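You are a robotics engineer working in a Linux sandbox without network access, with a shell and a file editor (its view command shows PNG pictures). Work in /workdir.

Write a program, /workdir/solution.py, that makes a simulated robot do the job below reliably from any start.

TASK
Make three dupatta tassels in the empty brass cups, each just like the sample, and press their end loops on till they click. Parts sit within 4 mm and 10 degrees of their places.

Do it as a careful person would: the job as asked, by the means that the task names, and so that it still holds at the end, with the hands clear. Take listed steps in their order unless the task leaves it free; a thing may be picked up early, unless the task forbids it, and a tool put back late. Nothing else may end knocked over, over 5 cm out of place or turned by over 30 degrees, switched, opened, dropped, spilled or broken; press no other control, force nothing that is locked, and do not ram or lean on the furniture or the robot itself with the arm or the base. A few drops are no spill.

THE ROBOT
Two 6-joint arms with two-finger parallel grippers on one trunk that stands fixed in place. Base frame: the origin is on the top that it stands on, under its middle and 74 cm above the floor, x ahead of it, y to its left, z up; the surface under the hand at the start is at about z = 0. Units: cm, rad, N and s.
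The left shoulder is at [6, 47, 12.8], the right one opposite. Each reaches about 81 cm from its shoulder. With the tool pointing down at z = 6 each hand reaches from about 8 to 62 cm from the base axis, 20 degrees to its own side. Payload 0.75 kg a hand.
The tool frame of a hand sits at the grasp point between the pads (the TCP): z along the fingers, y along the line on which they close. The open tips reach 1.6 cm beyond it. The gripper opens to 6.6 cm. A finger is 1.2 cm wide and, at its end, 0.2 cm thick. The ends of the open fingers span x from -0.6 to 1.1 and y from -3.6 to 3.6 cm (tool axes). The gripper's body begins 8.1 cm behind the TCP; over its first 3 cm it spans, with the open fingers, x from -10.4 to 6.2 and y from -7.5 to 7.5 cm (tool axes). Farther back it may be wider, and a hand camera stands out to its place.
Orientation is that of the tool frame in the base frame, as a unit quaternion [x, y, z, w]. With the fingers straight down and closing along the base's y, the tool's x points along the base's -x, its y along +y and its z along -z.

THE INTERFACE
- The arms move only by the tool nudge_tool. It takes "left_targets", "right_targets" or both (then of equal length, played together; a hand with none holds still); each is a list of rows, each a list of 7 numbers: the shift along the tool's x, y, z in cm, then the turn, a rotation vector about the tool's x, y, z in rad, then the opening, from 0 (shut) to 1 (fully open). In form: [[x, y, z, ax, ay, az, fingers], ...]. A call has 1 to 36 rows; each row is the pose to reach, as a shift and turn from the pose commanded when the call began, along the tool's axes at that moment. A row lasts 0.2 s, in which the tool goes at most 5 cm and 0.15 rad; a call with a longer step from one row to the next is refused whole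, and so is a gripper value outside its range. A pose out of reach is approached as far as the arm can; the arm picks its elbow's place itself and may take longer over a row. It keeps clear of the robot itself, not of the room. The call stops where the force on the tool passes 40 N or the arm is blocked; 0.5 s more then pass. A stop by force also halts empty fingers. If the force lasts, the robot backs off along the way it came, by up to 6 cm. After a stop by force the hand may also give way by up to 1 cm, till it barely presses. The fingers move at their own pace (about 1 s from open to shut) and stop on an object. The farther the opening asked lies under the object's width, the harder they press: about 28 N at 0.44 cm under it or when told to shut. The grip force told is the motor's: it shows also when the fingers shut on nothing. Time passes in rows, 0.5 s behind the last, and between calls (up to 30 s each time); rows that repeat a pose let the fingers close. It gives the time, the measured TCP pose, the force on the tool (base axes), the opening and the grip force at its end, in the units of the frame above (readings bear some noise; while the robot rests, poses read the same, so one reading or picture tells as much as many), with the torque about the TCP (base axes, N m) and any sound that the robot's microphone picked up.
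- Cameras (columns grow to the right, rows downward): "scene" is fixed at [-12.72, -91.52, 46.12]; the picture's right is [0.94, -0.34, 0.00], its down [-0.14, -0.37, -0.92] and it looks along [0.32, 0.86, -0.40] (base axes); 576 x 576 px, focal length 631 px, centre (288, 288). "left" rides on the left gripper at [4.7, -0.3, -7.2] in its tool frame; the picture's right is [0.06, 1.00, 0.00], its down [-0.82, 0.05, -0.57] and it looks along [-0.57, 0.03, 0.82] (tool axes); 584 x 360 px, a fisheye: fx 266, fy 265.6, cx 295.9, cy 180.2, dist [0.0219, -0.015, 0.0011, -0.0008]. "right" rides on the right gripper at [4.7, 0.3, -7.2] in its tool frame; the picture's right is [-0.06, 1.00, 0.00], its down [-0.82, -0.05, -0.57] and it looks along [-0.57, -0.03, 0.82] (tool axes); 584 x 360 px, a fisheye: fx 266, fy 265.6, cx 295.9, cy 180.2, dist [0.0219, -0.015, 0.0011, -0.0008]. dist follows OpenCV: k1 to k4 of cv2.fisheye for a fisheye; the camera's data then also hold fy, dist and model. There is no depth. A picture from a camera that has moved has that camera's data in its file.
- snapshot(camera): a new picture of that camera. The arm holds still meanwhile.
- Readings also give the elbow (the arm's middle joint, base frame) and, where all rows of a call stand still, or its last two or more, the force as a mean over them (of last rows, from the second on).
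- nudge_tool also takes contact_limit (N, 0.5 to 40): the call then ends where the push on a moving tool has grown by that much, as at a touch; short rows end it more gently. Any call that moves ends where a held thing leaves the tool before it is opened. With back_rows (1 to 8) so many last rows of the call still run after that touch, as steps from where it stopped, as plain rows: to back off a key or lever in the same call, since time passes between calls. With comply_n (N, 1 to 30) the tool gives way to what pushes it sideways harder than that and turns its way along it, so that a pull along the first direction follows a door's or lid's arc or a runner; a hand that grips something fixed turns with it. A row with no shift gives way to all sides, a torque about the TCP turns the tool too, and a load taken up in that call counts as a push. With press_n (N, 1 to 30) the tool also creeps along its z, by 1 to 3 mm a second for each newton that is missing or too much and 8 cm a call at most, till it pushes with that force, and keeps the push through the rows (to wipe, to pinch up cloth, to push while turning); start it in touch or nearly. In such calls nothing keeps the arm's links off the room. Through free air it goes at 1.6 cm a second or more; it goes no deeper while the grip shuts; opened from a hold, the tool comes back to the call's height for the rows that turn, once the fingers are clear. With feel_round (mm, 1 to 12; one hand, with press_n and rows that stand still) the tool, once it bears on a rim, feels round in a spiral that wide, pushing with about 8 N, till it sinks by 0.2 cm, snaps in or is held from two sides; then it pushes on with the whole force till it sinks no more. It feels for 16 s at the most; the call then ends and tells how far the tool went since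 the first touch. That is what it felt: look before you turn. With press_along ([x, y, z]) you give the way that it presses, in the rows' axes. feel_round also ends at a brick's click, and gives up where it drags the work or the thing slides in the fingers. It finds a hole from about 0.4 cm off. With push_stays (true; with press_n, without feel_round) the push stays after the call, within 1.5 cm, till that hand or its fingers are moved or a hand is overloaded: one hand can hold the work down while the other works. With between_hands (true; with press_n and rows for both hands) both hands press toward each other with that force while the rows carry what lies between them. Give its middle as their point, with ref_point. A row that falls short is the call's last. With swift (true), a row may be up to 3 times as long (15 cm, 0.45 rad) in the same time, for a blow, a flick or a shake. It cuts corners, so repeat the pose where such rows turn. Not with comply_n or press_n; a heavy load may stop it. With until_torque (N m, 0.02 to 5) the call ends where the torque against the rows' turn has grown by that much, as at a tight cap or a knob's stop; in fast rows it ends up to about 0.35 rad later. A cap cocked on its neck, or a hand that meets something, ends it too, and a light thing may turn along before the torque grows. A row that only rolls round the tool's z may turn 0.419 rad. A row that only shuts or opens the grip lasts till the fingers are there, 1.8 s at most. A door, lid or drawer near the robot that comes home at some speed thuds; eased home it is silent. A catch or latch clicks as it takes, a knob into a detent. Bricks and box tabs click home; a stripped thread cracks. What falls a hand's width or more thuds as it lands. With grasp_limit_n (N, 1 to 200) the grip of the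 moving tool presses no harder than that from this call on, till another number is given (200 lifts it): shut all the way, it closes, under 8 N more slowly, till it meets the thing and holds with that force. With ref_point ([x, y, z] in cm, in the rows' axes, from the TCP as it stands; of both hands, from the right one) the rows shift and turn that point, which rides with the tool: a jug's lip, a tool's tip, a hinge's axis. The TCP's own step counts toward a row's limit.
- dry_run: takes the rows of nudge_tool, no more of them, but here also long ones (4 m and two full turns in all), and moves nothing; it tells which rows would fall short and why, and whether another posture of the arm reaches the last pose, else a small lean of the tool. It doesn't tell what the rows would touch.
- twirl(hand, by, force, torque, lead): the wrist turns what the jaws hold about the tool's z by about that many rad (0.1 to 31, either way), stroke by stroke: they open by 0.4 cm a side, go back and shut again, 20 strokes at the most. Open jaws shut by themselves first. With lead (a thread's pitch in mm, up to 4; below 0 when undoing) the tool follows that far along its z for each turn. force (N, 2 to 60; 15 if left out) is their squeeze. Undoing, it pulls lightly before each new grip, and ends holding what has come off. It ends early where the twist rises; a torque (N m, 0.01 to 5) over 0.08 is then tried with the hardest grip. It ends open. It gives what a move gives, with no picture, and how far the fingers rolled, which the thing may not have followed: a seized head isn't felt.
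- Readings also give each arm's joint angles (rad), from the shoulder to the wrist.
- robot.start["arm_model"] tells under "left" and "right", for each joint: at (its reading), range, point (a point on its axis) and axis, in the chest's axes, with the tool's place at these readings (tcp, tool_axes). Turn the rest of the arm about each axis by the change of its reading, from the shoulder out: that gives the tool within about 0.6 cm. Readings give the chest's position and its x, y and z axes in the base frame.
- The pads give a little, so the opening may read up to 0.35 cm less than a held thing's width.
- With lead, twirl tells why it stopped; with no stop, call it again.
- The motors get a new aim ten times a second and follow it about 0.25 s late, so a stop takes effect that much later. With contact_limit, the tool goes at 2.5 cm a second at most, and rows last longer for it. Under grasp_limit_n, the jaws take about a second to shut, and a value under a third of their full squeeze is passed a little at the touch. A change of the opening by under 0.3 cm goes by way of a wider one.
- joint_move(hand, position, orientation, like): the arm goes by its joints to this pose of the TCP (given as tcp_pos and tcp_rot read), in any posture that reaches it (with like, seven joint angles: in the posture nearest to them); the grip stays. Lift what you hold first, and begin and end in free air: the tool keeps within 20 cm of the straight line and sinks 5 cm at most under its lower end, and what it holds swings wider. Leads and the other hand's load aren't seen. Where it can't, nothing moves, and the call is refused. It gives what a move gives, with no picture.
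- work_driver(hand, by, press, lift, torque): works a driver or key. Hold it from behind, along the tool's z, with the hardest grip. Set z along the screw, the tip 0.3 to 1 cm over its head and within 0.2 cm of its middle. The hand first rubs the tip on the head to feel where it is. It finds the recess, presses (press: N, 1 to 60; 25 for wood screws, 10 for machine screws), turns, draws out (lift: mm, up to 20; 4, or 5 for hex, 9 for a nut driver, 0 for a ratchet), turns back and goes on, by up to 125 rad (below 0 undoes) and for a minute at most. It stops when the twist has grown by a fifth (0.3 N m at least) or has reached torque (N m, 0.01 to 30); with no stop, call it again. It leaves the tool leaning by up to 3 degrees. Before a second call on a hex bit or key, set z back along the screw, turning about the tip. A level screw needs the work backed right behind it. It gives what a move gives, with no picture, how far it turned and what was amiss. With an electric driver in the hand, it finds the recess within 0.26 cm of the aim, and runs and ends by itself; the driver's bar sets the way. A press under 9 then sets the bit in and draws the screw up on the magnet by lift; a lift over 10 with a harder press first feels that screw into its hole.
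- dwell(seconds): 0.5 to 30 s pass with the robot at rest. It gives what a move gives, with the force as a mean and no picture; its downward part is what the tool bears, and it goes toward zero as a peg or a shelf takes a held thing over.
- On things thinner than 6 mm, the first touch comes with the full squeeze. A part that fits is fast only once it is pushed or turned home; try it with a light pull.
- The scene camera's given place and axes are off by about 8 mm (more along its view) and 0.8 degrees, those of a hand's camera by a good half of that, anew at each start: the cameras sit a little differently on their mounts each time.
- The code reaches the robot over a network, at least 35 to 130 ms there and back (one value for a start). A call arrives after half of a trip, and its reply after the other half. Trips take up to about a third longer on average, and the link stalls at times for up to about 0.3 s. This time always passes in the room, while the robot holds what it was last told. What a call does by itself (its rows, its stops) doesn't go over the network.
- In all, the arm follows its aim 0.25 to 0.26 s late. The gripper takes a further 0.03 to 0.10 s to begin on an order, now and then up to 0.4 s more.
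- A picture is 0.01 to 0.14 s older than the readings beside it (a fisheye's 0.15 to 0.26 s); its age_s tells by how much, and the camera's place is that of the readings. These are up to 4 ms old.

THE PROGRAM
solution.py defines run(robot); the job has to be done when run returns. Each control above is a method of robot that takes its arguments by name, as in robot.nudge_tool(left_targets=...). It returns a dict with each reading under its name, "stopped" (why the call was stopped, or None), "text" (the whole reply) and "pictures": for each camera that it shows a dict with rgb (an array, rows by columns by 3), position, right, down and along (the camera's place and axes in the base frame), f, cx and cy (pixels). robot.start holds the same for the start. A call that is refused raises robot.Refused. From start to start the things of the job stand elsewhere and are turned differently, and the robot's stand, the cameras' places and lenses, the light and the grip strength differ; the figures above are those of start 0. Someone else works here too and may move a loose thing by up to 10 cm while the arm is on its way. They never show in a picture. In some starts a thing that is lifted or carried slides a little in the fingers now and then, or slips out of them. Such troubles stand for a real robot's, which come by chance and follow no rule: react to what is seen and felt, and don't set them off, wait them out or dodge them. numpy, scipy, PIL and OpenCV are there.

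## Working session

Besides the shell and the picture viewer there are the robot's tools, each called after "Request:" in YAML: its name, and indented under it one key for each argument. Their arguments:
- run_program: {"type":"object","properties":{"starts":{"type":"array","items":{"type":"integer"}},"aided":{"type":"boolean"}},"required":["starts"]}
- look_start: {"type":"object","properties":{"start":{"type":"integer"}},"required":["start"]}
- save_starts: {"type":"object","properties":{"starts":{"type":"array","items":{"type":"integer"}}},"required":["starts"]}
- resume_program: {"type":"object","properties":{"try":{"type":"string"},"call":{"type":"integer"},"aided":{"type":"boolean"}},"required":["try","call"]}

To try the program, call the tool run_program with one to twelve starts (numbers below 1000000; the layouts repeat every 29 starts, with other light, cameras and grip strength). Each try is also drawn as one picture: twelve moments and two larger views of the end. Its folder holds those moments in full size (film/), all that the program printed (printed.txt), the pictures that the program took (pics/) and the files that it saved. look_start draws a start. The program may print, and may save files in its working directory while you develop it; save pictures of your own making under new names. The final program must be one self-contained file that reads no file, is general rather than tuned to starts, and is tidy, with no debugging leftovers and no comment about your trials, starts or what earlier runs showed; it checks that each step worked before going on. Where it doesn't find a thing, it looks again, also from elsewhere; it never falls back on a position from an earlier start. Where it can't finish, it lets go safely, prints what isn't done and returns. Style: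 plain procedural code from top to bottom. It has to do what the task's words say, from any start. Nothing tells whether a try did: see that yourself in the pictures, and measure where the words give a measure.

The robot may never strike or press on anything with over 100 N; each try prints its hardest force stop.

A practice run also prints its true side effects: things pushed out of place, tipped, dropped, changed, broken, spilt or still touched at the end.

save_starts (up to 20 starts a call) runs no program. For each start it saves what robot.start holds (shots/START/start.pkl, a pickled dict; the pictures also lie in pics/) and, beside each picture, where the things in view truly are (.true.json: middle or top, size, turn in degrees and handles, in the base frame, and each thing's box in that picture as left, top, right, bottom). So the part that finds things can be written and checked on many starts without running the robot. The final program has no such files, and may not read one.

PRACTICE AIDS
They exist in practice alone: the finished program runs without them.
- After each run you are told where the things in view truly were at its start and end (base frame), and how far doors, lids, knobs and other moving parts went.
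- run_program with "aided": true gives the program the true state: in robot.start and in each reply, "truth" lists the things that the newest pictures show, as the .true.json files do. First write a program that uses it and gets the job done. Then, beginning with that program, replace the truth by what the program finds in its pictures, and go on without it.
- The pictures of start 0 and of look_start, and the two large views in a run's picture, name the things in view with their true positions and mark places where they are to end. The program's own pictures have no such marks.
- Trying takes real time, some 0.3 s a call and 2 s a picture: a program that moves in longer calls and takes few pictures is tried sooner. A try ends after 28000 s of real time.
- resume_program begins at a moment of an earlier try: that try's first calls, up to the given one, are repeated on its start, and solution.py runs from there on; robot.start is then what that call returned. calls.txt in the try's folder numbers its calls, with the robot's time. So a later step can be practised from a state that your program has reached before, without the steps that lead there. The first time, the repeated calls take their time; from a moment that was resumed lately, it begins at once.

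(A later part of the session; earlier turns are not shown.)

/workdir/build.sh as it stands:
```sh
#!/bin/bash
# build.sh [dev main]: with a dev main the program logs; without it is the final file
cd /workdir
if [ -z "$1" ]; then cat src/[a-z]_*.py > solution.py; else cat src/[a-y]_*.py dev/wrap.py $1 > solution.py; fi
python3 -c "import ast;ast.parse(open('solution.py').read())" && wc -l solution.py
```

```bash
cd /workdir; cat src/d_map.py src/e_plan.py
```

```text
# ---------------------------------------------------------------- map and calibration

def new_mark(kind, foot, floor=None):
    """A thing on the map; its floor is the height it is known to stand at."""
    MARKS.append({"kind": kind, "foot": np.array(foot, float), "floor": floor, "there": True})
    return MARKS[-1]


def adjust(rounds=2):
    """Fit both arms' errors, the readings' noise and the things' places to all sights."""
    views = [view for view in VIEWS if any("mark" in sight for sight in view["sights"])]
    marks = list({id(s["mark"]): s["mark"] for view in views for s in view["sights"] if "mark" in s}.values())
    size = len(ERROR_SPREAD)
    first_mark = 2 * size + 6 * len(views)
    column = {id(mark): first_mark + 3 * k for k, mark in enumerate(marks)}
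    for _ in range(rounds):
        values, rows, columns, misses = [], [], [], []
        for k, view in enumerate(views):
            place_view(view)
            sights = [sight for sight in view["sights"] if "mark" in sight]
            points = np.array([s["mark"]["foot"] + UP * middle_of(s["kind"]) for s in sights])
            weight = np.array([s["weight"] for s in sights])
            miss = np.einsum("nij,nj->ni", weight, np.array([s["middle"] for s in sights]) - local(view, points))
            trust = 1 / np.sqrt(1 + (miss ** 2).sum(1) / 12)
            for sight, value in zip(sights, length(miss)):
                sight["miss"] = value
            spins = np.vstack([np.eye(3)[:2], view["joint axes"], view["tool"].T])
            hubs = np.vstack([view["joint points"][[0, 0]], view["joint points"], [view["tcp"]] * 3])
            swing = np.cross(spins, points[:, None] - hubs)
            plain, own = np.tile(np.eye(3), (len(sights), 1, 1)), np.tile(view["tool"].T, (len(sights), 1, 1))
            rates = np.concatenate([-plain, -swing[:, :8], -own, -swing[:, 8:], -swing[:, 2:8], plain], 1)
            rates = np.einsum("nij,nkj->nik", weight @ view["axes"].T * trust[:, None, None], rates)
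            shared = np.r_[HANDS.index(view["hand"]) * size + np.arange(size), 2 * size + 6 * k + np.arange(6)]
            where = np.array([np.r_[shared, column[id(s["mark"])] + np.arange(3)] for s in sights])
            rows.append(np.repeat(sum(map(len, misses)) + np.arange(miss.size), where.shape[1]))
            columns.append(np.repeat(where, 3, 0).ravel())
            values.append(rates.ravel())
            misses.append((miss * trust[:, None]).ravel())
        firmness = [ERROR_SPREAD ** -2] * 2 + [JOINT_NOISE ** -2] * len(views)
        pull = [-ARM[hand]["errors"] for hand in HANDS] + [-view["noise"] for view in views]
        for mark in marks:
            drop = 0.0 if mark["floor"] is None else mark["floor"] - mark["foot"][2]
            firmness.append([1e-2, 1e-2, 1e-2 if mark["floor"] is None else 1 / (0.02 ** 2 + (drop / 3) ** 2)])
            pull.append(UP * drop)
        firmness, pull, misses = np.concatenate(firmness), np.concatenate(pull), np.concatenate(misses)
        rates = sparse.csr_matrix((np.concatenate(values), (np.concatenate(rows), np.concatenate(columns))),
                                  (len(misses), len(pull)))
        step = splu((rates.T @ rates + sparse.diags(firmness)).tocsc()).solve(rates.T @ misses + firmness * pull)
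        for k, hand in enumerate(HANDS):
            ARM[hand]["errors"] = ARM[hand]["errors"] + step[k * size:(k + 1) * size]
        for k, view in enumerate(views):
            view["noise"] = view["noise"] + step[2 * size + 6 * k:][:6]
        for mark in marks:
            mark["foot"] = mark["foot"] + step[column[id(mark)]:][:3]
    for view in VIEWS:
        place_view(view)


def gather(views, gate):
    """Group sights of one kind that lie within the gate of each other into marks."""
    MARKS.clear()
    loose = [(view, sight, ground_at(view, sight, sight["floor"])) for view in views for sight in view["sights"]]
    for _, sight, _ in loose:
        sight.pop("mark", None)
    while loose:
        places = np.array([place[:2] for _, _, place in loose])
        kinds = np.array([sight["kind"] for _, sight, _ in loose])
        gaps = length(places[:, None] - places) + 99 * (kinds[:, None] != kinds)
        seed = np.maximum(1 - (gaps / gate) ** 2, 0).sum(1).argmax()
        group = {}
        for k in np.argsort(gaps[seed]):
            if gaps[seed, k] < gate:
                group.setdefault(id(loose[k][0]), k)
        if len(group) < 2:
            break
        members = [loose[k] for k in group.values()]
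        floor = np.median([sight["floor"] for _, sight, _ in members] + [members[0][1]["floor"]] * (1 - len(group) % 2))
        foot = np.r_[np.mean([place[:2] for _, _, place in members], 0), floor]
        if all(length(mark["foot"] - foot) > 1.6 for mark in MARKS):
            mark = new_mark(str(kinds[seed]), foot, floor)
            mark["count"] = len(members)
            for _, sight, _ in members:
                sight["mark"] = mark
        loose = [item for k, item in enumerate(loose) if k not in group.values()]


def mosaic(views, height):
    """A level plane as the views agree on it: their median colour in each cell."""
    size = TABLE[1] - TABLE[0]
    coarse = np.mgrid[:size[0], :size[1], :1].reshape(3, *size).transpose(1, 2, 0) + np.r_[TABLE[0] + 0.5, height]
    layers = np.empty((*size * CELLS, 3, len(views)), np.uint8)
    for k, view in enumerate(views):
        pixels = pixels_of(view, coarse).astype(np.float32)
        clear = in_sight(view, pixels) & ~behind_fingers(view, pixels, 5) & (length(coarse - view["eye"]) < 58)
        layer = np.clip(128 * sample(colours(view), cv2.resize(pixels, None, fx=CELLS, fy=CELLS)), 0, 254)
        layer[cv2.resize(clear.astype(np.uint8), None, fx=CELLS, fy=CELLS) == 0] = 255
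        layers[..., k] = layer
    layers.sort(kind="stable")
    count = (layers[..., :1, :] < 255).sum(-1, keepdims=True, dtype=np.int16)
    middle = np.take_along_axis(layers, (count - 1) // 2, -1)[..., 0]
    return np.where(count[..., 0] > 0, middle / np.float32(128), np.float32(1))


def cell_place(cell, height):
    return np.r_[TABLE[0] + (np.array(cell) + 0.5) / CELLS, height]


def ring_mean(image, inner, outer):
    """Mean of a mosaic over a ring round each cell."""
    reach = int(outer * CELLS) + 1
    radius = np.hypot(*np.mgrid[-reach:reach + 1, -reach:reach + 1]) / CELLS
    kernel = ((radius >= inner) & (radius <= outer)).astype(np.float32)
    return cv2.filter2D(image, -1, kernel / kernel.sum())


def row_of_three(score, spacing, height):
    """The three evenly spaced places in a line whose lowest score is highest, and that score."""
    best = (-np.inf, None)
    for heading in np.radians(np.arange(0, 180, 1.5)):
        step = spacing * level(heading)
        row = score
        for side in (-1, 1):
            move = np.c_[np.eye(2), side * CELLS * step[1::-1]]
            row = np.minimum(row, cv2.warpAffine(score, move, score.shape[::-1]))
        if row.max() > best[0]:
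            middle = cell_place(np.unravel_index(row.argmax(), row.shape), height)
            best = (row.max(), [middle - step, middle, middle + step])
    return best


def sight_mark(views, mark, hidden=-1.0):
    """Tie a mark to its outline in all views that show it well."""
    for view in views:
        if length(mark["foot"] - view["eye"]) < 45:
            sight = fit_outline(view, mark["kind"], mark["foot"], reach=3 + 130 / length(mark["foot"] - view["eye"]),
                                hidden=hidden)
            if sight and sight["match"] > 0.55:
                view["sights"].append({**sight, "mark": mark})


def find_cups(views):
    """Feet of the three empty cups."""
    image = mosaic(views, CUP_RIM)
    gold = 1.5 * image[..., 1] - image[..., 2]
    rim = ring_mean(gold, 1.35, 1.7)
    score, feet = row_of_three(np.minimum(rim - ring_mean(gold, 0, 1.0), rim - ring_mean(gold, 2.1, 2.6)),
                               CUP_SPACING, CUP_FLOOR)
    if score < 0.05:
        raise Trouble("the three empty cups were not found")
    return feet


def red_columns(views):
    """How much each cell looks like a standing tassel."""
    scores = []
    for height in (4.0, 7.0):
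        red = np.clip(tints(mosaic(views, height))[0], 0, 0.7)
        scores.append(ring_mean(red, 0, 0.7) - 0.7 * ring_mean(red, 2.2, 3.2))
    return np.minimum(*scores)


def find_sample(views, red):
    """Foot of the sample: the tassel that has a large bead on it."""
    teal = np.clip(-tints(mosaic(views, SEAT["bead"] + middle_of("bead")))[0], 0, 0.7)
    score = np.minimum(red, ring_mean(teal, 0, 0.8))
    return cell_place(np.unravel_index(score.argmax(), score.shape), CUP_FLOOR)


def disc(radius):
    return cv2.getStructuringElement(cv2.MORPH_ELLIPSE, (2 * round(radius * CELLS) + 1,) * 2)


def patches(mask, radius):
    """Outlines of the patches of a mosaic's mask that hold a disc of that radius."""
    mask = cv2.morphologyEx(mask.astype(np.uint8), cv2.MORPH_OPEN, disc(radius))
    return cv2.findContours(mask, cv2.RETR_EXTERNAL, cv2.CHAIN_APPROX_SIMPLE)[0]


def map_clutter(views):
    """For each of a few heights, how far each cell is from clutter that high: tray rim, small things, basket."""
    image = mosaic(views, 1.0)
    red, blue, bright = tints(image)
    rim, small, basket = np.zeros((3, *red.shape), np.uint8)
    cv2.drawContours(small, patches((abs(red + 0.05) > 0.3) | (blue < -0.25) | (bright < -1.0), 0.5), -1, 1, -1)
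    for mark in MARKS:
        if mark["there"] and mark["kind"] in LAYERS[1:]:
            cv2.circle(small, np.round((mark["foot"][:2] - TABLE[0]) * CELLS).astype(int)[::-1].tolist(), 9, 0, -1)
    for tray in sorted(patches(grounds(image)[1], 1.0), key=cv2.contourArea)[-1:]:
        WORLD["tray"] = cv2.boxPoints(cv2.minAreaRect(tray))
        cv2.polylines(rim, [np.round(WORLD["tray"]).astype(np.int32)], True, 1, 2)
    red, blue, bright = tints(cv2.GaussianBlur(image, (0, 0), 2))
    wicker = cv2.morphologyEx((red - blue > 0.13).astype(np.uint8), cv2.MORPH_CLOSE, disc(1.0))
    pieces = [piece for piece in patches(wicker, 1.0) if cv2.arcLength(piece, True) > 70 * CELLS]
    for piece in pieces:
        cv2.fillConvexPoly(basket, cv2.convexHull(piece), 1)
    masks = {1.3: rim, 2.8: small, 9.5: cv2.dilate(basket, disc(1.0)), 16.5: cv2.erode(basket, disc(2.5))}
    return {top: cv2.distanceTransform(1 - mask, cv2.DIST_L2, 5) / CELLS for top, mask in masks.items()}


def on_tray(place):
    cell = (place[:2] - TABLE[0]) * CELLS
    return "tray" in WORLD and cv2.pointPolygonTest(WORLD["tray"], cell[::-1].tolist(), False) > 0


# ---------------------------------------------------------------- keeping clear

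def cylinders(kind, foot):
    """A thing as upright cylinders: x, y, radius, top."""
    if kind == "tassel":
        return [[*foot[:2], 1.25, foot[2] + SHAPE[kind][-1, 1]], [*foot[:2], 0.3, foot[2] + PIN_TIP]]
    return [[*foot[:2], SHAPE[kind][:, 0].max() + 0.1 * (kind == "loop"), foot[2] + TALL[kind]]]


def obstacles(around=None):
    """All slender things on the map, but for those at one place."""
    things = list(WORLD["fixtures"])
    for mark in MARKS:
        if mark["there"] and (around is None or length(mark["foot"][:2] - around[:2]) > 1):
            things += cylinders(mark["kind"], mark["foot"])
    return np.array(things)


def gaps_to(things, centres):
    """How far points are from the nearest obstacle."""
    cells = np.clip(((centres[..., :2] - TABLE[0]) * CELLS).astype(int), 0, (TABLE[1] - TABLE[0]) * CELLS - 1)
    apart = [length(centres[..., None, :2] - things[:, :2]) - things[:, 2]]
    apart += [distance[cells[..., :1], cells[..., 1:]] for distance in WORLD["clutter"].values()]
    apart, above = np.concatenate(apart, -1), centres[..., 2:] - np.r_[things[:, 3], list(WORLD["clutter"])]
    return np.where(above > 0, np.hypot(np.maximum(apart, 0), above), apart).min(-1)


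def clearance(poses, width, things, load=None):
    """For each pose, how near the hand and its load come to an obstacle."""
    finger = FINGER_BALLS + [0, width / 2, 0, 0]
    balls = [finger, finger * [1, -1, 1, 1], HAND_BALLS]
    if load:
        heights = np.arange(0.6, min(TALL[load["kind"]], 7), 1.2)[:, None]
        balls.append(np.c_[load["foot"] + heights * load["axis"], 0 * heights + 1.4])
    balls = np.vstack(balls)
    centres = np.array([position + balls[:, :3] @ axes.T for position, axes in poses])
    return (gaps_to(things, centres) - balls[:, 3]).min(1)


def raised(hand, q, height):
    """Joint angles of the same attitude higher up, drawn in toward the base where the reach ends."""
    position, axes = chain(hand, q)[:2]
    if position[2] < height:
        for back in range(0, 30, 3):
            above = solve(hand, np.r_[position[:2], height] - back * level(bearing(hand, position)[0]), axes, q)
            if above is not None and above[2] > 0.6:
                return [above]
    return []


def travel(hand, position, axes):
    """Bring the hand to a pose by the shortest of a few ways that keeps clear of everything."""
    arm, things = ARM[hand], obstacles()
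    goal = solve(hand, position, axes)
    if goal is None:
        raise Trouble(f"the {hand} hand cannot reach {np.round(position, 1)}")
    middle = solve(hand, *post(hand, np.degrees(arm["q"][0] + goal[0]) / 2, 32, 28, 0, 15))
    ways = []
    for first in (0, 14, 21, 27):
        for last in (0, 14, 21, 27):
            for between in ([], [middle])[:1 + (first == last)]:
                stops = [arm["q"], *raised(hand, arm["q"], first), *between, *raised(hand, goal, last), goal]
                poses = [chain(hand, q)[:2] for q in joint_path(hand, stops, 2.0)]
                gaps = clearance(poses, arm["width"], things, arm["load"])
                ends = np.minimum(np.arange(len(gaps)), np.arange(len(gaps))[::-1])
                wanted = np.minimum(1.0 + 0.5 * ends, 3.0)
                low = np.maximum(min(8, position[2], poses[0][0][2]) - np.array([p[2] for p, _ in poses]), 0)
                ways.append((20 * (np.maximum(wanted - gaps, 0) ** 2 + low ** 2).sum() + len(gaps), gaps.min(), stops))
    cost, gap, stops = min(ways, key=lambda way: way[0])
    note("travel", hand, round(cost), round(gap, 1), len(stops))
    drive(hand, joint_path(hand, stops, 3.5))


def held(kind, tilt):
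    """How a part sits in the fingers: its foot and axis in the tool frame."""
    height, tips, _ = HOLD[kind]
    axis = np.array([-np.sin(tilt), 0, -np.cos(tilt)])
    x = 0.35 + 0.7 * np.sin(tilt) * (kind == "cap")
    z = FINGERTIP[1, 2] - (height - tips - (FINGERTIP[1, 0] - x) * np.sin(tilt)) / np.cos(tilt)
    return {"kind": kind, "tilt": tilt, "foot": np.array([x, 0, z]) - height * axis, "axis": axis}


def carrying(load, foot, heading):
    """The tool's pose that stands its load upright with the foot at a place."""
    axes = attitude(heading, load["tilt"])
    axes = turn(np.cross(axes @ load["axis"], UP)) @ axes
    return foot - axes @ load["foot"], axes


def stand_off(position, axes):
    """A pose drawn back from a grasp, from which the camera shows the part."""
    return position + 4 * UP - 5 * axes[:, 2], axes


def opening(kind):
    return HOLD[kind][2] + 1.3


def stances(hand, load, foot, rise, things):
    """The headings with which a hand can hold a load at a place and draw it up by `rise`.

    Each comes as (merit, room, heading), the best first."""
    direction, distance = bearing(hand, foot)
    found, width = [], opening(load["kind"])
    for swivel in SWIVELS if distance < 75 else []:
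        position, axes = carrying(load, foot, direction + swivel)
        ends = [position + rise * UP, stand_off(position, axes)[0]]
        poses = [(position + t * (end - position), axes) for end in ends for t in (0, 0.12, 0.25, 0.5, 0.75, 1)]
        room = clearance(poses, width, things).min()
        found.append((min(room, 1.2) + 0.05 * min(room, 3) - 0.25 * abs(swivel), room, direction + swivel, [position] + ends, axes))
    for merit, room, heading, ends, axes in sorted(found, key=lambda stance: -stance[0]):
        q = solve(hand, ends[0], axes)
        reached = [q if q is None else solve(hand, end, axes, q) for end in ends]
        if all(q is not None and q[2] > 0.45 and q[4] > 0.3 for q in reached):
            yield merit, room, heading


def rise_over(kind):
    """How far above its seat a part is held before it is set on."""
    return 4.0 if kind == "tassel" else CUP_FLOOR + PIN_TIP + 2.5 - SEAT[kind]


def best_stances(kind, foot, rise, extra=()):
    """For each hand and tilt that can hold a part at a place, the best stance."""
    things = np.vstack([obstacles(foot), *extra])
    found = {(hand, tilt): next(stances(hand, held(kind, tilt), foot, rise, things), None)
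             for hand in HANDS for tilt in TILTS}
    return {way: stance for way, stance in found.items() if stance}


def best_way(takes, gives):
    """Of the hands and tilts that suit both ends of a move, the best, as (merit, room, hand, tilt)."""
    ways = [(takes[way][0] + gives[way][0] - 1.2 * abs(way[1] - 0.3), min(takes[way][1], gives[way][1]), *way)
            for way in takes if way in gives]
    return max(ways, default=(-9, -9, None, None))
```

```bash
cd /workdir; cat src/f_survey.py src/g_hands.py src/h_job.py dev/wrap.py dev/m2.py; cat tmp/off.py
```

```text
# ---------------------------------------------------------------- survey

def look_around(hand):
    views = []
    for spot in LOOKOUTS[hand] + [HOME]:
        drive(hand, joint_path(hand, [ARM[hand]["q"], solve(hand, *post(hand, *spot))], 4.0))
        if len(views) < len(LOOKOUTS[hand]):
            views.append(snap(hand))
    return views


def survey():
    """Look the table over with both hands, calibrate them and map everything."""
    for hand in HANDS:
        slide(hand, *post(hand, *HOME), pace=3.0)
        renew_order(hand)
    for hand in HANDS:
        views = look_around(hand)
        calibrate_mount(hand, views)
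        ARM[hand]["table colour"] = table_colour(views)
    for gates in ((4, 3, 2, 1.2), (1.2, 0.8)):
        for view in VIEWS:
            place_view(view)
            view["sights"] = spot_parts(view)
        for gate in gates:
            gather(VIEWS, gate)
            adjust(3)
    cups, red = find_cups(VIEWS), red_columns(VIEWS)
    rack, sample_foot = row_of_three(red, RACK_SPACING, RACK_FLOOR)[1], find_sample(VIEWS, red)
    for foot in cups:
        STACKS.append({"cup": new_mark("cup", foot, CUP_FLOOR), "parts": []})
        sight_mark(VIEWS, STACKS[-1]["cup"])
    for foot in rack:
        sight_mark(VIEWS, new_mark("tassel", foot, RACK_FLOOR), hidden=2.2)
    adjust(3)
    along = unit(cups[2] - cups[0])
    block = [[*(cups[1] + t * along)[:2], 3.3, CUP_FLOOR] for t in np.linspace(-8.5, 8.5, 9)]
    block += [[*(cups[1] + t * along)[:2], 1.5, 1.2] for t in (-12, 12)]
    for mark in MARKS:
        if mark["kind"] in LAYERS[1:] and min(length(mark["foot"][:2] - c[:2]) - c[2] for c in block) < 0:
            mark["there"] = False
    for kind in LAYERS[1:]:
        for mark in [mark for mark in MARKS if mark["kind"] == kind and mark["there"]][3:]:
            mark["there"] = False
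    WORLD["fixtures"] = block + TRUNK + [[*place[:2], 2.9, 2.8] for place in np.linspace(rack[0], rack[2], 5)]
    WORLD["fixtures"] += [[sample_foot[0] + x, sample_foot[1] + y, radius, top] for x, y, radius, top in SAMPLE]
    WORLD["clutter"] = map_clutter(VIEWS)


# ---------------------------------------------------------------- handling

def locate(view, mark, reach):
    """Find a standing part near its mark and move the mark there. Gives the sight, or None."""
    sight = fit_outline(view, mark["kind"], mark["foot"], reach=reach, hidden=2.2 if mark["kind"] == "tassel" else -1)
    if not sight or sight["match"] < 0.5:
        note("  not located", sight and sight["match"])
        return None
    foot = ground_at(view, sight, mark["floor"])
    note("  located", foot - mark["foot"], "by size", seen_at(view, sight) - foot, "match", round(sight["match"], 2), truth_miss(mark["kind"], foot))
    mark["foot"] = foot
    return sight


def in_tool(hand, point):
    """A point of the camera's frame in the tool's."""
    offset, mount = ARM[hand]["mount"]
    return offset + mount @ point


def check_load(hand, view):
    """Measure how the load sits in the fingers now."""
    load = ARM[hand]["load"]
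    kind, lift = load["kind"], middle_of(load["kind"])
    sight = fit_outline(view, kind, view["tcp"] + view["tool"] @ load["foot"], view["tool"] @ load["axis"], reach=8,
                        lean=0.1 if kind == "tassel" else 1e-4)
    if not sight or sight["match"] < 0.4:
        note("  load not seen", sight and sight["match"])
        return
    middle, eye = load["foot"] + lift * load["axis"], ARM[hand]["mount"][0]
    by_size = in_tool(hand, sight["middle"] * load["scale"])
    if kind == "tassel":
        load["axis"] = ARM[hand]["mount"][1] @ sight["axis"]
        new = by_size
    else:
        new = eye + unit(by_size - eye) * length(middle - eye)
    note("  load", new - middle, "by size", by_size - middle, "axis", load["axis"], "match", round(sight["match"], 2), "width", ARM[hand]["width"], truth_load(hand))
    load["foot"] = new - lift * load["axis"]


def pick(hand, mark, tilt, heading):
    """Take a part from where it stands and lift it."""
    arm, kind = ARM[hand], mark["kind"]
    load = held(kind, tilt)
    arm["grip"] = opening(kind) / FULL_OPENING
    travel(hand, *stand_off(*carrying(load, mark["foot"], heading)))
    if not locate(snap(hand), mark, 9):
        raise Trouble(f"the {kind} is not where it was")
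    slide(hand, *carrying(load, mark["foot"] + 0.4 * UP, heading), pace=2.0)
    slide(hand, *carrying(load, mark["foot"], heading), settle=1)
    trim(hand, *carrying(load, mark["foot"], heading), within=0.12, tries=2)
    view = snap(hand)
    sight = locate(view, mark, 6)
    if not sight:
        raise Trouble(f"the {kind} is not between the fingers")
    reply = grip(hand, 0)
    position, axes = pose(hand)
    load["scale"] = length(mark["foot"] + middle_of(kind) * UP - view["eye"]) / length(sight["middle"])
    note("  gripped", arm["width"], reply[hand + "_finger_force"], "off", axes.T @ (mark["foot"] - position) - load["foot"], "moved", position - view["tcp"])
    load["foot"], load["axis"] = axes.T @ (mark["foot"] - position), axes.T @ UP
    load["foot"][1] = -HOLD[kind][0] * load["axis"][1]
    arm["load"], mark["there"] = load, False
    slide(hand, position + 3.5 * UP, axes, pace=1.5)
    check_load(hand, snap(hand))


def load_foot(hand):
    position, axes = pose(hand)
    return position + axes @ ARM[hand]["load"]["foot"]


def release(hand):
    """Open the fingers and draw back."""
    arm = ARM[hand]
    grip(hand, opening(arm["load"]["kind"]))
    arm["load"] = None
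    slide(hand, *stand_off(*pose(hand)), pace=2.0)


def lower(hand, foot, heading, pace=0.8):
    """Lower the load to a place. Gives how far above it the load has stayed."""
    reply = slide(hand, *carrying(ARM[hand]["load"], foot, heading), pace=pace, learn=False)
    note("  lowered", load_foot(hand) - foot, reply[hand + "_force"], ARM[hand]["width"], truth_load(hand))
    return load_foot(hand)[2] - foot[2]


def hover(hand, foot, heading):
    """Hold the load exactly at a place."""
    goal = carrying(ARM[hand]["load"], foot, heading)
    slide(hand, *goal)
    trim(hand, *goal)
    note("  hover", load_foot(hand) - foot)


def put_down(hand, foot, heading):
    """Stand the load on the table."""
    kind = ARM[hand]["load"]["kind"]
    travel(hand, *carrying(ARM[hand]["load"], foot + 3.5 * UP, heading))
    check_load(hand, snap(hand))
    lower(hand, foot + 0.5 * UP, heading, pace=1.5)
    lower(hand, foot - 0.05 * UP, heading)
    release(hand)
    mark = new_mark(kind, foot, foot[2])
    locate(snap(hand), mark, 9)


def seat_tassel(hand, stack, heading):
    """Stand the held tassel in a cup."""
    foot = stack["cup"]["foot"]
    travel(hand, *carrying(ARM[hand]["load"], foot + rise_over("tassel") * UP, heading))
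    check_load(hand, snap(hand))
    hover(hand, foot + (CUP_RIM - CUP_FLOOR + 0.4) * UP, heading)
    lower(hand, foot + 1.5 * UP, heading)
    lower(hand, foot - 0.05 * UP, heading)
    release(hand)
    stack["parts"].append(new_mark("tassel", foot, CUP_FLOOR))
    view = snap(hand)
    locate(view, stack["parts"][0], 6)
    tip = find_tip(view, foot, SEAT["cap"])
    note("  tip", tip if tip is None else tip - foot, WORLD["tip debug"][:4])


def press(hand, foot, heading):
    """Push the held loop home, harder and harder, till it clicks."""
    arm = ARM[hand]
    goal = solve(hand, *carrying(arm["load"], foot, heading), arm["q"])
    position, _, axes, points = chain(hand, goal)
    torque = np.cross(axes, foot - points) @ -UP
    for force in (3, 6, 10, 14, 18, 23, 28):
        lag = np.where(abs(torque) > 1, np.where(torque > 0, arm["lag"][1], arm["lag"][-1]), 0)
        reply = send(hand, [goal + lag + force * torque / STIFFNESS] * 2)
        note("  press", force, load_foot(hand) - foot, reply[hand + "_force"], arm["width"], reply["text"][-150:] if "click" in reply["text"] else "", truth_load(hand))
        if "click" in reply["text"]:
            break
    send(hand, [goal] * 2)


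def thread(hand, stack, heading):
    """Set the held part on a tassel's pin."""
    kind, foot = ARM[hand]["load"]["kind"], stack["cup"]["foot"]
    seat = np.r_[foot[:2], SEAT[kind]]
    for attempt in range(3):
        look = carrying(ARM[hand]["load"], seat + rise_over(kind) * UP + 1.0 * level(heading), heading)
        slide(hand, *look) if attempt else travel(hand, *look)
        view = snap(hand)
        check_load(hand, view)
        tip = find_tip(view, foot, SEAT[kind])
        below = dict(stack["parts"][-1])
        locate(view, below, 6)
        note("  tip", tip if tip is None else tip - foot, WORLD["tip debug"][:4], "below", below["foot"] - foot, truth_miss("tassel", foot))
        if tip is None:
            tip = below["foot"]
        tip[2] = foot[2] + PIN_TIP
        hover(hand, tip + 0.35 * UP, heading)
        snap(hand)
        if kind == "loop":
            lower(hand, tip - 0.25 * UP, heading, pace=0.3)
            press(hand, np.r_[tip[:2], seat[2]], heading)
            break
        if lower(hand, tip - 0.8 * UP, heading, pace=0.4) < 0.35:
            snap(hand)
            lower(hand, np.r_[tip[:2], seat[2] + 0.05], heading)
            break
        snap(hand)
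        slide(hand, *carrying(ARM[hand]["load"], tip + 1.0 * UP, heading))
    release(hand)
    stack["parts"].append(new_mark(kind, seat, seat[2]))
    locate(snap(hand), stack["parts"][-1], 6)


# ---------------------------------------------------------------- the job

def loose(kind):
    placed = [id(part) for stack in STACKS for part in stack["parts"]]
    return [mark for mark in MARKS if mark["kind"] == kind and mark["there"] and id(mark) not in placed]


def seat_of(stack, kind):
    return np.r_[stack["cup"]["foot"][:2], SEAT[kind]]


def use(hand):
    """Send the other hand out of the way."""
    other = HANDS[hand == "left"]
    if length(pose(other)[0] - post(other, *HOME)[0]) > 3:
        travel(other, *post(other, *HOME))


def free_spots(extra):
    """Open places on the table between the arms, the roomiest first."""
    spots = np.mgrid[12:50:3, -36:37:3, :1].reshape(3, -1).T + [0, 0, 0.0]
    things = np.vstack([obstacles(), *extra])
    low, high = gaps_to(things, spots + 0.5 * UP), gaps_to(things, spots + 9 * UP)
    merit = np.minimum(low, 5) + 0.5 * np.minimum(high, 12) - 0.12 * length(spots - [24, 0, 0])
    return [spots[k] for k in np.argsort(-merit) if low[k] > 3 and not on_tray(spots[k])][:25]


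def relay(mark, gives, extra=()):
    """Move a part to an open place from which it can be set on."""
    kind, options = mark["kind"], []
    takes = best_stances(kind, mark["foot"], 3.5)
    for spot in free_spots(extra):
        there = best_stances(kind, spot, 3.5, extra)
        first, second = best_way(takes, there), best_way(there, gives)
        options.append((first[0] + second[0], first, spot, there))
        if first[1] > min(0.8, max(stance[1] for stance in takes.values()) - 0.2) and second[1] > 0.8:
            break
    _, (_, room, hand, tilt), spot, there = max(options, key=lambda option: option[0])
    note("RELAY", kind, mark["foot"], "to", spot, hand, round(np.degrees(tilt)), "room", round(room, 1))
    use(hand)
    pick(hand, mark, tilt, takes[hand, tilt][2])
    put_down(hand, spot, there[hand, tilt][2])


def clear_the_cups():
    """Move away the parts that the standing tassels would hem in."""
    tassels = [cylinders("tassel", stack["cup"]["foot"]) for stack in STACKS]
    for kind in LAYERS[1:]:
        for mark in loose(kind):
            if min(length(mark["foot"] - stack["cup"]["foot"]) for stack in STACKS) < 13:
                later, now = (max((stance[1] for stance in best_stances(kind, mark["foot"], 3.5, extra).values()), default=-9)
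                              for extra in (tassels, ()))
                if later < min(0.6, now - 0.3):
                    relay(mark, best_stances(kind, seat_of(STACKS[1], kind), rise_over(kind)), tassels)


def add_part(kind):
    """Bring one more part of a kind onto a stack that lacks it, or at least nearer."""
    stacks = [stack for stack in STACKS if len(stack["parts"]) == LAYERS.index(kind)]
    parts = loose(kind)
    if not parts:
        raise Trouble(f"no {kind} is to be seen")
    takes = [best_stances(kind, part["foot"], 3.5) for part in parts]
    gives = [best_stances(kind, seat_of(stack, kind), rise_over(kind)) for stack in stacks]
    ways = [[best_way(take, give) for give in gives] for take in takes]
    pairs = list(zip(*linear_sum_assignment([[-max(way[0], -1) for way in row] for row in ways])))
    if kind == "tassel":
        far = np.argmax([bearing("left", stack["cup"]["foot"])[1] for stack in stacks])
        pairs = [(part, far) for part in range(len(parts))]
    part, stack = max(pairs, key=lambda pair: ways[pair[0]][pair[1]][0])
    _, room, hand, tilt = ways[part][stack]
    if room < min(0.4, max(stance[1] for stance in takes[part].values()) - 0.3, max(stance[1] for stance in gives[stack].values()) - 0.3):
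        return relay(parts[part], gives[stack])
    note("MOVE", kind, parts[part]["foot"], "to", stacks[stack]["cup"]["foot"], hand, round(np.degrees(tilt)), "rooms", round(takes[part][hand, tilt][1], 1), round(gives[stack][hand, tilt][1], 1), "headings", np.degrees([takes[part][hand, tilt][2], gives[stack][hand, tilt][2]]), WORLD["time"])
    use(hand)
    pick(hand, parts[part], tilt, takes[part][hand, tilt][2])
    (seat_tassel if kind == "tassel" else thread)(hand, stacks[stack], gives[stack][hand, tilt][2])


import pickle,contextlib,traceback,time,sys
CALLS=[];TRUTH={};ALL=[]
class Spy:
    def __init__(s,r): s.r=r;s.start=r.start;s.Refused=r.Refused
    def __getattr__(s,n):
        def call(**k):
            r=getattr(s.r,n)(**k)
            CALLS.append((n,k,{a:b for a,b in r.items() if a!='pictures'},{h:(ARM[h]['aim'].copy(),ARM[h]['errors'].copy()) for h in ARM}))
            if 'time_s' in r: WORLD['time']=r['time_s']
            if r.get('stopped'): print('STOPPED',len(CALLS),r['stopped'])
            if 'sound' in r and r['sound']: print('SOUND',len(CALLS),r['sound'])
            for t in r.get('truth',[]): TRUTH[t['name'],tuple(t['centre'])]=t
            if 'truth' in r: WORLD['truth']=r['truth']
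            return r
        return call
_snap=snap
def snap(hand,*a,**k):
    v=_snap(hand,*a,**k);v['call']=len(CALLS);v['n']=len(ALL);v['tag']=WORLD.get('tag');ALL.append(v);return v
def dump():
    for v in ALL: v.pop('rgb',None)
    pickle.dump(dict(ARM=ARM,VIEWS=VIEWS,ALL=ALL,MARKS=MARKS,CALLS=CALLS,TRUTH=list(TRUTH.values()),WORLD={k:v for k,v in WORLD.items() if k not in('robot','colours','finger gap','shown','masked')}),open('state.pkl','wb'))
def run(robot):
    np.set_printoptions(suppress=True,precision=2,linewidth=200,legacy='1.25')
    cv2.setNumThreads(0)
    with open('out.txt','w',buffering=1) as f, contextlib.redirect_stdout(f):
        try: main(Spy(robot))
        except Exception: traceback.print_exc(file=f)
        print('END t',WORLD.get('time'),'calls',len(CALLS),'pics',len(ALL),'cpu',round(time.process_time()))
        dump()
NAME={'bead':'large bead','pearl':'pearl bead','cap':'bell cap','loop':'end loop','spare':'spare bead','tassel':'silk tassel'}
def note(*a): print(*a) if a[0][0]==' ' or a[0]=='travel' else print(*a,'call',len(CALLS),'pic',len(ALL))
def truth_near(kind,p):
    T=[t for t in WORLD.get('truth',[]) if t['name']==NAME[kind]]
    return min(T,key=lambda t:length(np.array(t['centre'])-p)) if T else None
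def truth_miss(kind,foot):
    t=truth_near(kind,foot)
    return f"| truth-est {np.r_[t['centre'][:2],t['foot_top_z'][0]]-foot} tilt {t['tilt']}" if t else ''
def truth_load(hand): return truth_miss(ARM[hand]['load']['kind'],load_foot(hand))
def main(robot):
    WORLD['robot']=robot
    for h in HANDS: load_arm(h,robot.start)
    survey()
    print([(m['kind'],m.get('count'),m['foot']) for m in MARKS if m['there']])
    clear_the_cups()
    for kind in LAYERS:
        while any(len(s['parts'])==LAYERS.index(kind) for s in STACKS): add_part(kind)
    for h in HANDS: travel(h,*post(h,*HOME))
from cv import load,pics,save,grid,pickle,sys
import time,glob
exec(''.join(open(f).read() for f in sorted(glob.glob('/workdir/src/[a-y]_*.py'))))
def truths(L):
    TT={}
    for tag,r in L:
        for t in r.get('truth',[]): TT[t['name'],tuple(t['centre'])]=t
    return list(TT.values())
NAME={'bead':'large bead','pearl':'pearl bead','cap':'bell cap','loop':'end loop','spare':'spare bead','tassel':'silk tassel'}
def replay(run):
    L=load(run);ARM.clear();VIEWS.clear();MARKS.clear();WORLD.clear()
    for h in HANDS: load_arm(h,L[0][1])
    class Rb:
        def snapshot(s,camera): return {'pictures':{camera:s.c}}
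    WORLD['robot']=rb=Rb()
    for c in pics(L):
        if c['name']=='scene' or c['tag'] in('fing','start'): continue
        take_reading(c['name'],c['read']);rb.c=c;snap(c['name'])
    return L
def show(view,scale=1):
    im=cv2.resize(view['rgb'],None,fx=scale,fy=scale,interpolation=cv2.INTER_CUBIC)
    for s in view['sights']:
        for p in s['pixels']: cv2.circle(im,tuple(np.round((p+.5)*scale-.5).astype(int)),0,(255,0,255) if 'mark' in s else (255,0,0),-1)
        cv2.putText(im,s['kind'][:2],tuple((s['pixels'].max(0)*scale).astype(int)),0,.4,(0,0,255))
    return im
import os
def calibrated(s,fresh=False):
    f=f'/workdir/tmp/cal{s}.pkl'
    if fresh or not os.path.exists(f):
        L=replay(f'006_start{s}');T=truths(L)
        for h in HANDS:
            V=[v for v in VIEWS if v['hand']==h]
            calibrate_mount(h,V);ARM[h]['table colour']=table_colour(V)
        for v in VIEWS: place_view(v);v['sights']=spot_parts(v)
        for gate in(4,3,2,1.2): gather(VIEWS,gate);adjust(3)
        for v in VIEWS: v['sights']=spot_parts(v)
        for gate in(1.2,.8): gather(VIEWS,gate);adjust(3)
        pickle.dump((ARM,VIEWS,MARKS,T),open(f,'wb'))
    A,V,M,T=pickle.load(open(f,'rb'))
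    ARM.clear();ARM.update(A);VIEWS[:]=V;MARKS[:]=M;WORLD.clear()
    E=[]
    for m in MARKS:
        X=np.array([[*t['centre'][:2],t['foot_top_z'][0]] for t in T if t['name']==NAME[m['kind']]]);E.append(m['foot']-X[length(X-m['foot']).argmin()])
    return T,np.median(E,0)*[1,1,0]
def state(run):
    S=pickle.load(open(f'/workdir/runs/{run}/state.pkl','rb'))
    ARM.clear();ARM.update(S['ARM']);VIEWS[:]=S['VIEWS'];MARKS[:]=S['MARKS'];WORLD.clear();WORLD.update(S['WORLD'])
    F=[f for f in sorted(glob.glob(f'/workdir/runs/{run}/pics/*.png')) if not f.endswith('scene.png') and '/000_' not in f]
    S['files']=F
    return S
def rgb(S,v):
    if 'rgb' not in v: v['rgb']=np.ascontiguousarray(cv2.imread(S['files'][v['n']])[...,::-1])
    return v['rgb']
def side(S,v,foot,w,z0,z1,ppc,axis=UP):
    """picture resampled on the upright plane through foot facing the camera"""
    a=unit(np.cross(foot-v['eye'],axis))
    u,z=np.meshgrid(np.arange(-w*ppc,w*ppc+.1)/ppc,np.arange(z1*ppc,z0*ppc-.1,-1)/ppc)
    p=pixels_of(v,foot+u[...,None]*a+z[...,None]*axis).astype(np.float32)
    return cv2.remap(rgb(S,v),p,None,cv2.INTER_CUBIC)
```

```bash
cd /workdir; ./build.sh dev/m2.py
```

```text
1342 solution.py
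```

Request:
run_program:
  starts: [22,15]
  aided: true

```text
start 22: the program ran to its end; ended at 571 s after 389 calls; force stops 1, the hardest at 40 N; side effects: dt pearl1 is still touched; dt loop2 is still touched; picture: runs/008_start22/film.png
truly, at the start (base frame, cm): silk tassel middle [33.7, 46.7, 7.2], turned -90.0 degrees; bell cap middle [40.7, -9.4, 1.2], turned -69.0 degrees; large bead middle [26.1, -15.0, 1.6], turned 91.0 degrees; pearl bead middle [25.8, -23.7, 1.2], turned 155.0 degrees; silk tassel middle [33.7, 40.9, 7.2], turned -90.0 degrees; bell cap middle [19.2, 10.9, 0.8], turned 136.0 degrees; large bead middle [48.1, -1.7, 1.2], turned 130.0 degrees; pearl bead middle [40.5, -0.9, 0.8], turned -18.0 degrees; silk tassel middle [33.7, 35.1, 7.2], turned -90.0 degrees; bell cap middle [49.5, 7.2, 0.8], turned -160.0 degrees; large bead middle [40.0, 16.5, 1.2], turned -113.0 degrees; pearl bead middle [10.8, -18.1, 0.8], turned 68.0 degrees; end loop middle [30.1, -16.0, 1.7], turned -63.0 degrees; end loop middle [32.1, -34.8, 1.3], turned -70.0 degrees; end loop middle [10.0, -2.9, 1.3], turned 86.0 degrees; spare bead middle [33.9, -10.2, 1.2], turned -85.0 degrees
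truly, at the end (base frame, cm): silk tassel middle [32.4, 3.1, 8.2], turned -133.0 degrees; bell cap middle [32.4, 3.0, 9.2], turned -25.0 degrees; large bead middle [32.4, 3.1, 11.2], turned 86.0 degrees; pearl bead middle [65.8, 36.5, 0.9], turned 38.0 degrees; silk tassel middle [32.1, 9.3, 8.3], turned -119.0 degrees; bell cap middle [31.9, 9.2, 9.3], turned 152.0 degrees; large bead middle [32.6, 17.0, 11.2], turned 126.0 degrees; pearl bead middle [31.7, 8.5, 13.1], turned -17.0 degrees; silk tassel middle [32.5, 17.0, 8.2], turned -118.0 degrees; bell cap middle [32.5, 17.0, 9.2], turned -169.0 degrees; large bead middle [31.9, 8.8, 11.2], turned -126.0 degrees; pearl bead middle [32.5, 16.9, 13.1], turned 102.0 degrees; end loop middle [32.6, 16.9, 15.4], turned -46.0 degrees; end loop middle [24.1, 4.5, 0.5], turned -150.0 degrees; end loop middle [32.4, 10.1, 14.5], turned 56.0 degrees; spare bead middle [33.9, -10.2, 1.2], turned -85.0 degrees

start 15: the program ran to its end; ended at 275 s after 164 calls; force stops 0; side effects: none; picture: runs/008_start15/film.png
truly, at the start (base frame, cm): silk tassel middle [22.0, 32.5, 7.2], turned -65.0 degrees; bell cap middle [22.5, -38.2, 0.8], turned -25.0 degrees; large bead middle [27.2, -3.3, 1.2], turned -109.0 degrees; pearl bead middle [40.4, -21.7, 1.2], turned -133.0 degrees; silk tassel middle [24.5, 27.3, 7.2], turned -65.0 degrees; bell cap middle [52.8, 4.1, 0.8], turned 105.0 degrees; large bead middle [30.9, 3.3, 1.2], turned 148.0 degrees; pearl bead middle [12.2, -11.7, 0.8], turned -82.0 degrees; silk tassel middle [27.0, 22.0, 7.2], turned -65.0 degrees; bell cap middle [37.0, 24.3, 0.8], turned 165.0 degrees; large bead middle [29.7, -35.6, 1.2], turned 23.0 degrees;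 pearl bead middle [28.8, -19.4, 1.2], turned 53.0 degrees; end loop middle [42.6, -27.4, 1.7], turned -15.0 degrees; end loop middle [41.7, -35.4, 1.3], turned -78.0 degrees; end loop middle [25.1, 11.7, 1.3], turned 52.0 degrees; spare bead middle [33.1, -11.6, 1.6], turned -90.0 degrees
truly, at the end (base frame, cm): silk tassel middle [37.5, 3.0, 8.2], turned -77.0 degrees; bell cap middle [37.5, 3.0, 9.2], turned -33.0 degrees; large bead middle [27.2, -3.3, 1.2], turned -109.0 degrees; pearl bead middle [40.4, -21.7, 1.2], turned -133.0 degrees; silk tassel middle [37.5, 10.0, 8.2], turned -68.0 degrees; bell cap middle [46.8, 8.4, 0.8], turned 101.0 degrees; large bead middle [30.9, 3.3, 1.2], turned 148.0 degrees; pearl bead middle [12.2, -11.7, 0.8], turned -82.0 degrees; silk tassel middle [37.5, 17.0, 8.2], turned -60.0 degrees; bell cap middle [37.5, 17.0, 9.2], turned -160.0 degrees; large bead middle [29.7, -35.6, 1.2], turned 23.0 degrees; pearl bead middle [28.8, -19.4, 1.2], turned 53.0 degrees; end loop middle [42.6, -27.4, 1.7], turned -15.0 degrees; end loop middle [41.7, -35.4, 1.3], turned -78.0 degrees; end loop middle [25.1, 11.7, 1.3], turned 52.0 degrees; spare bead middle [37.9, -11.6, 1.2], turned -90.0 degrees
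```

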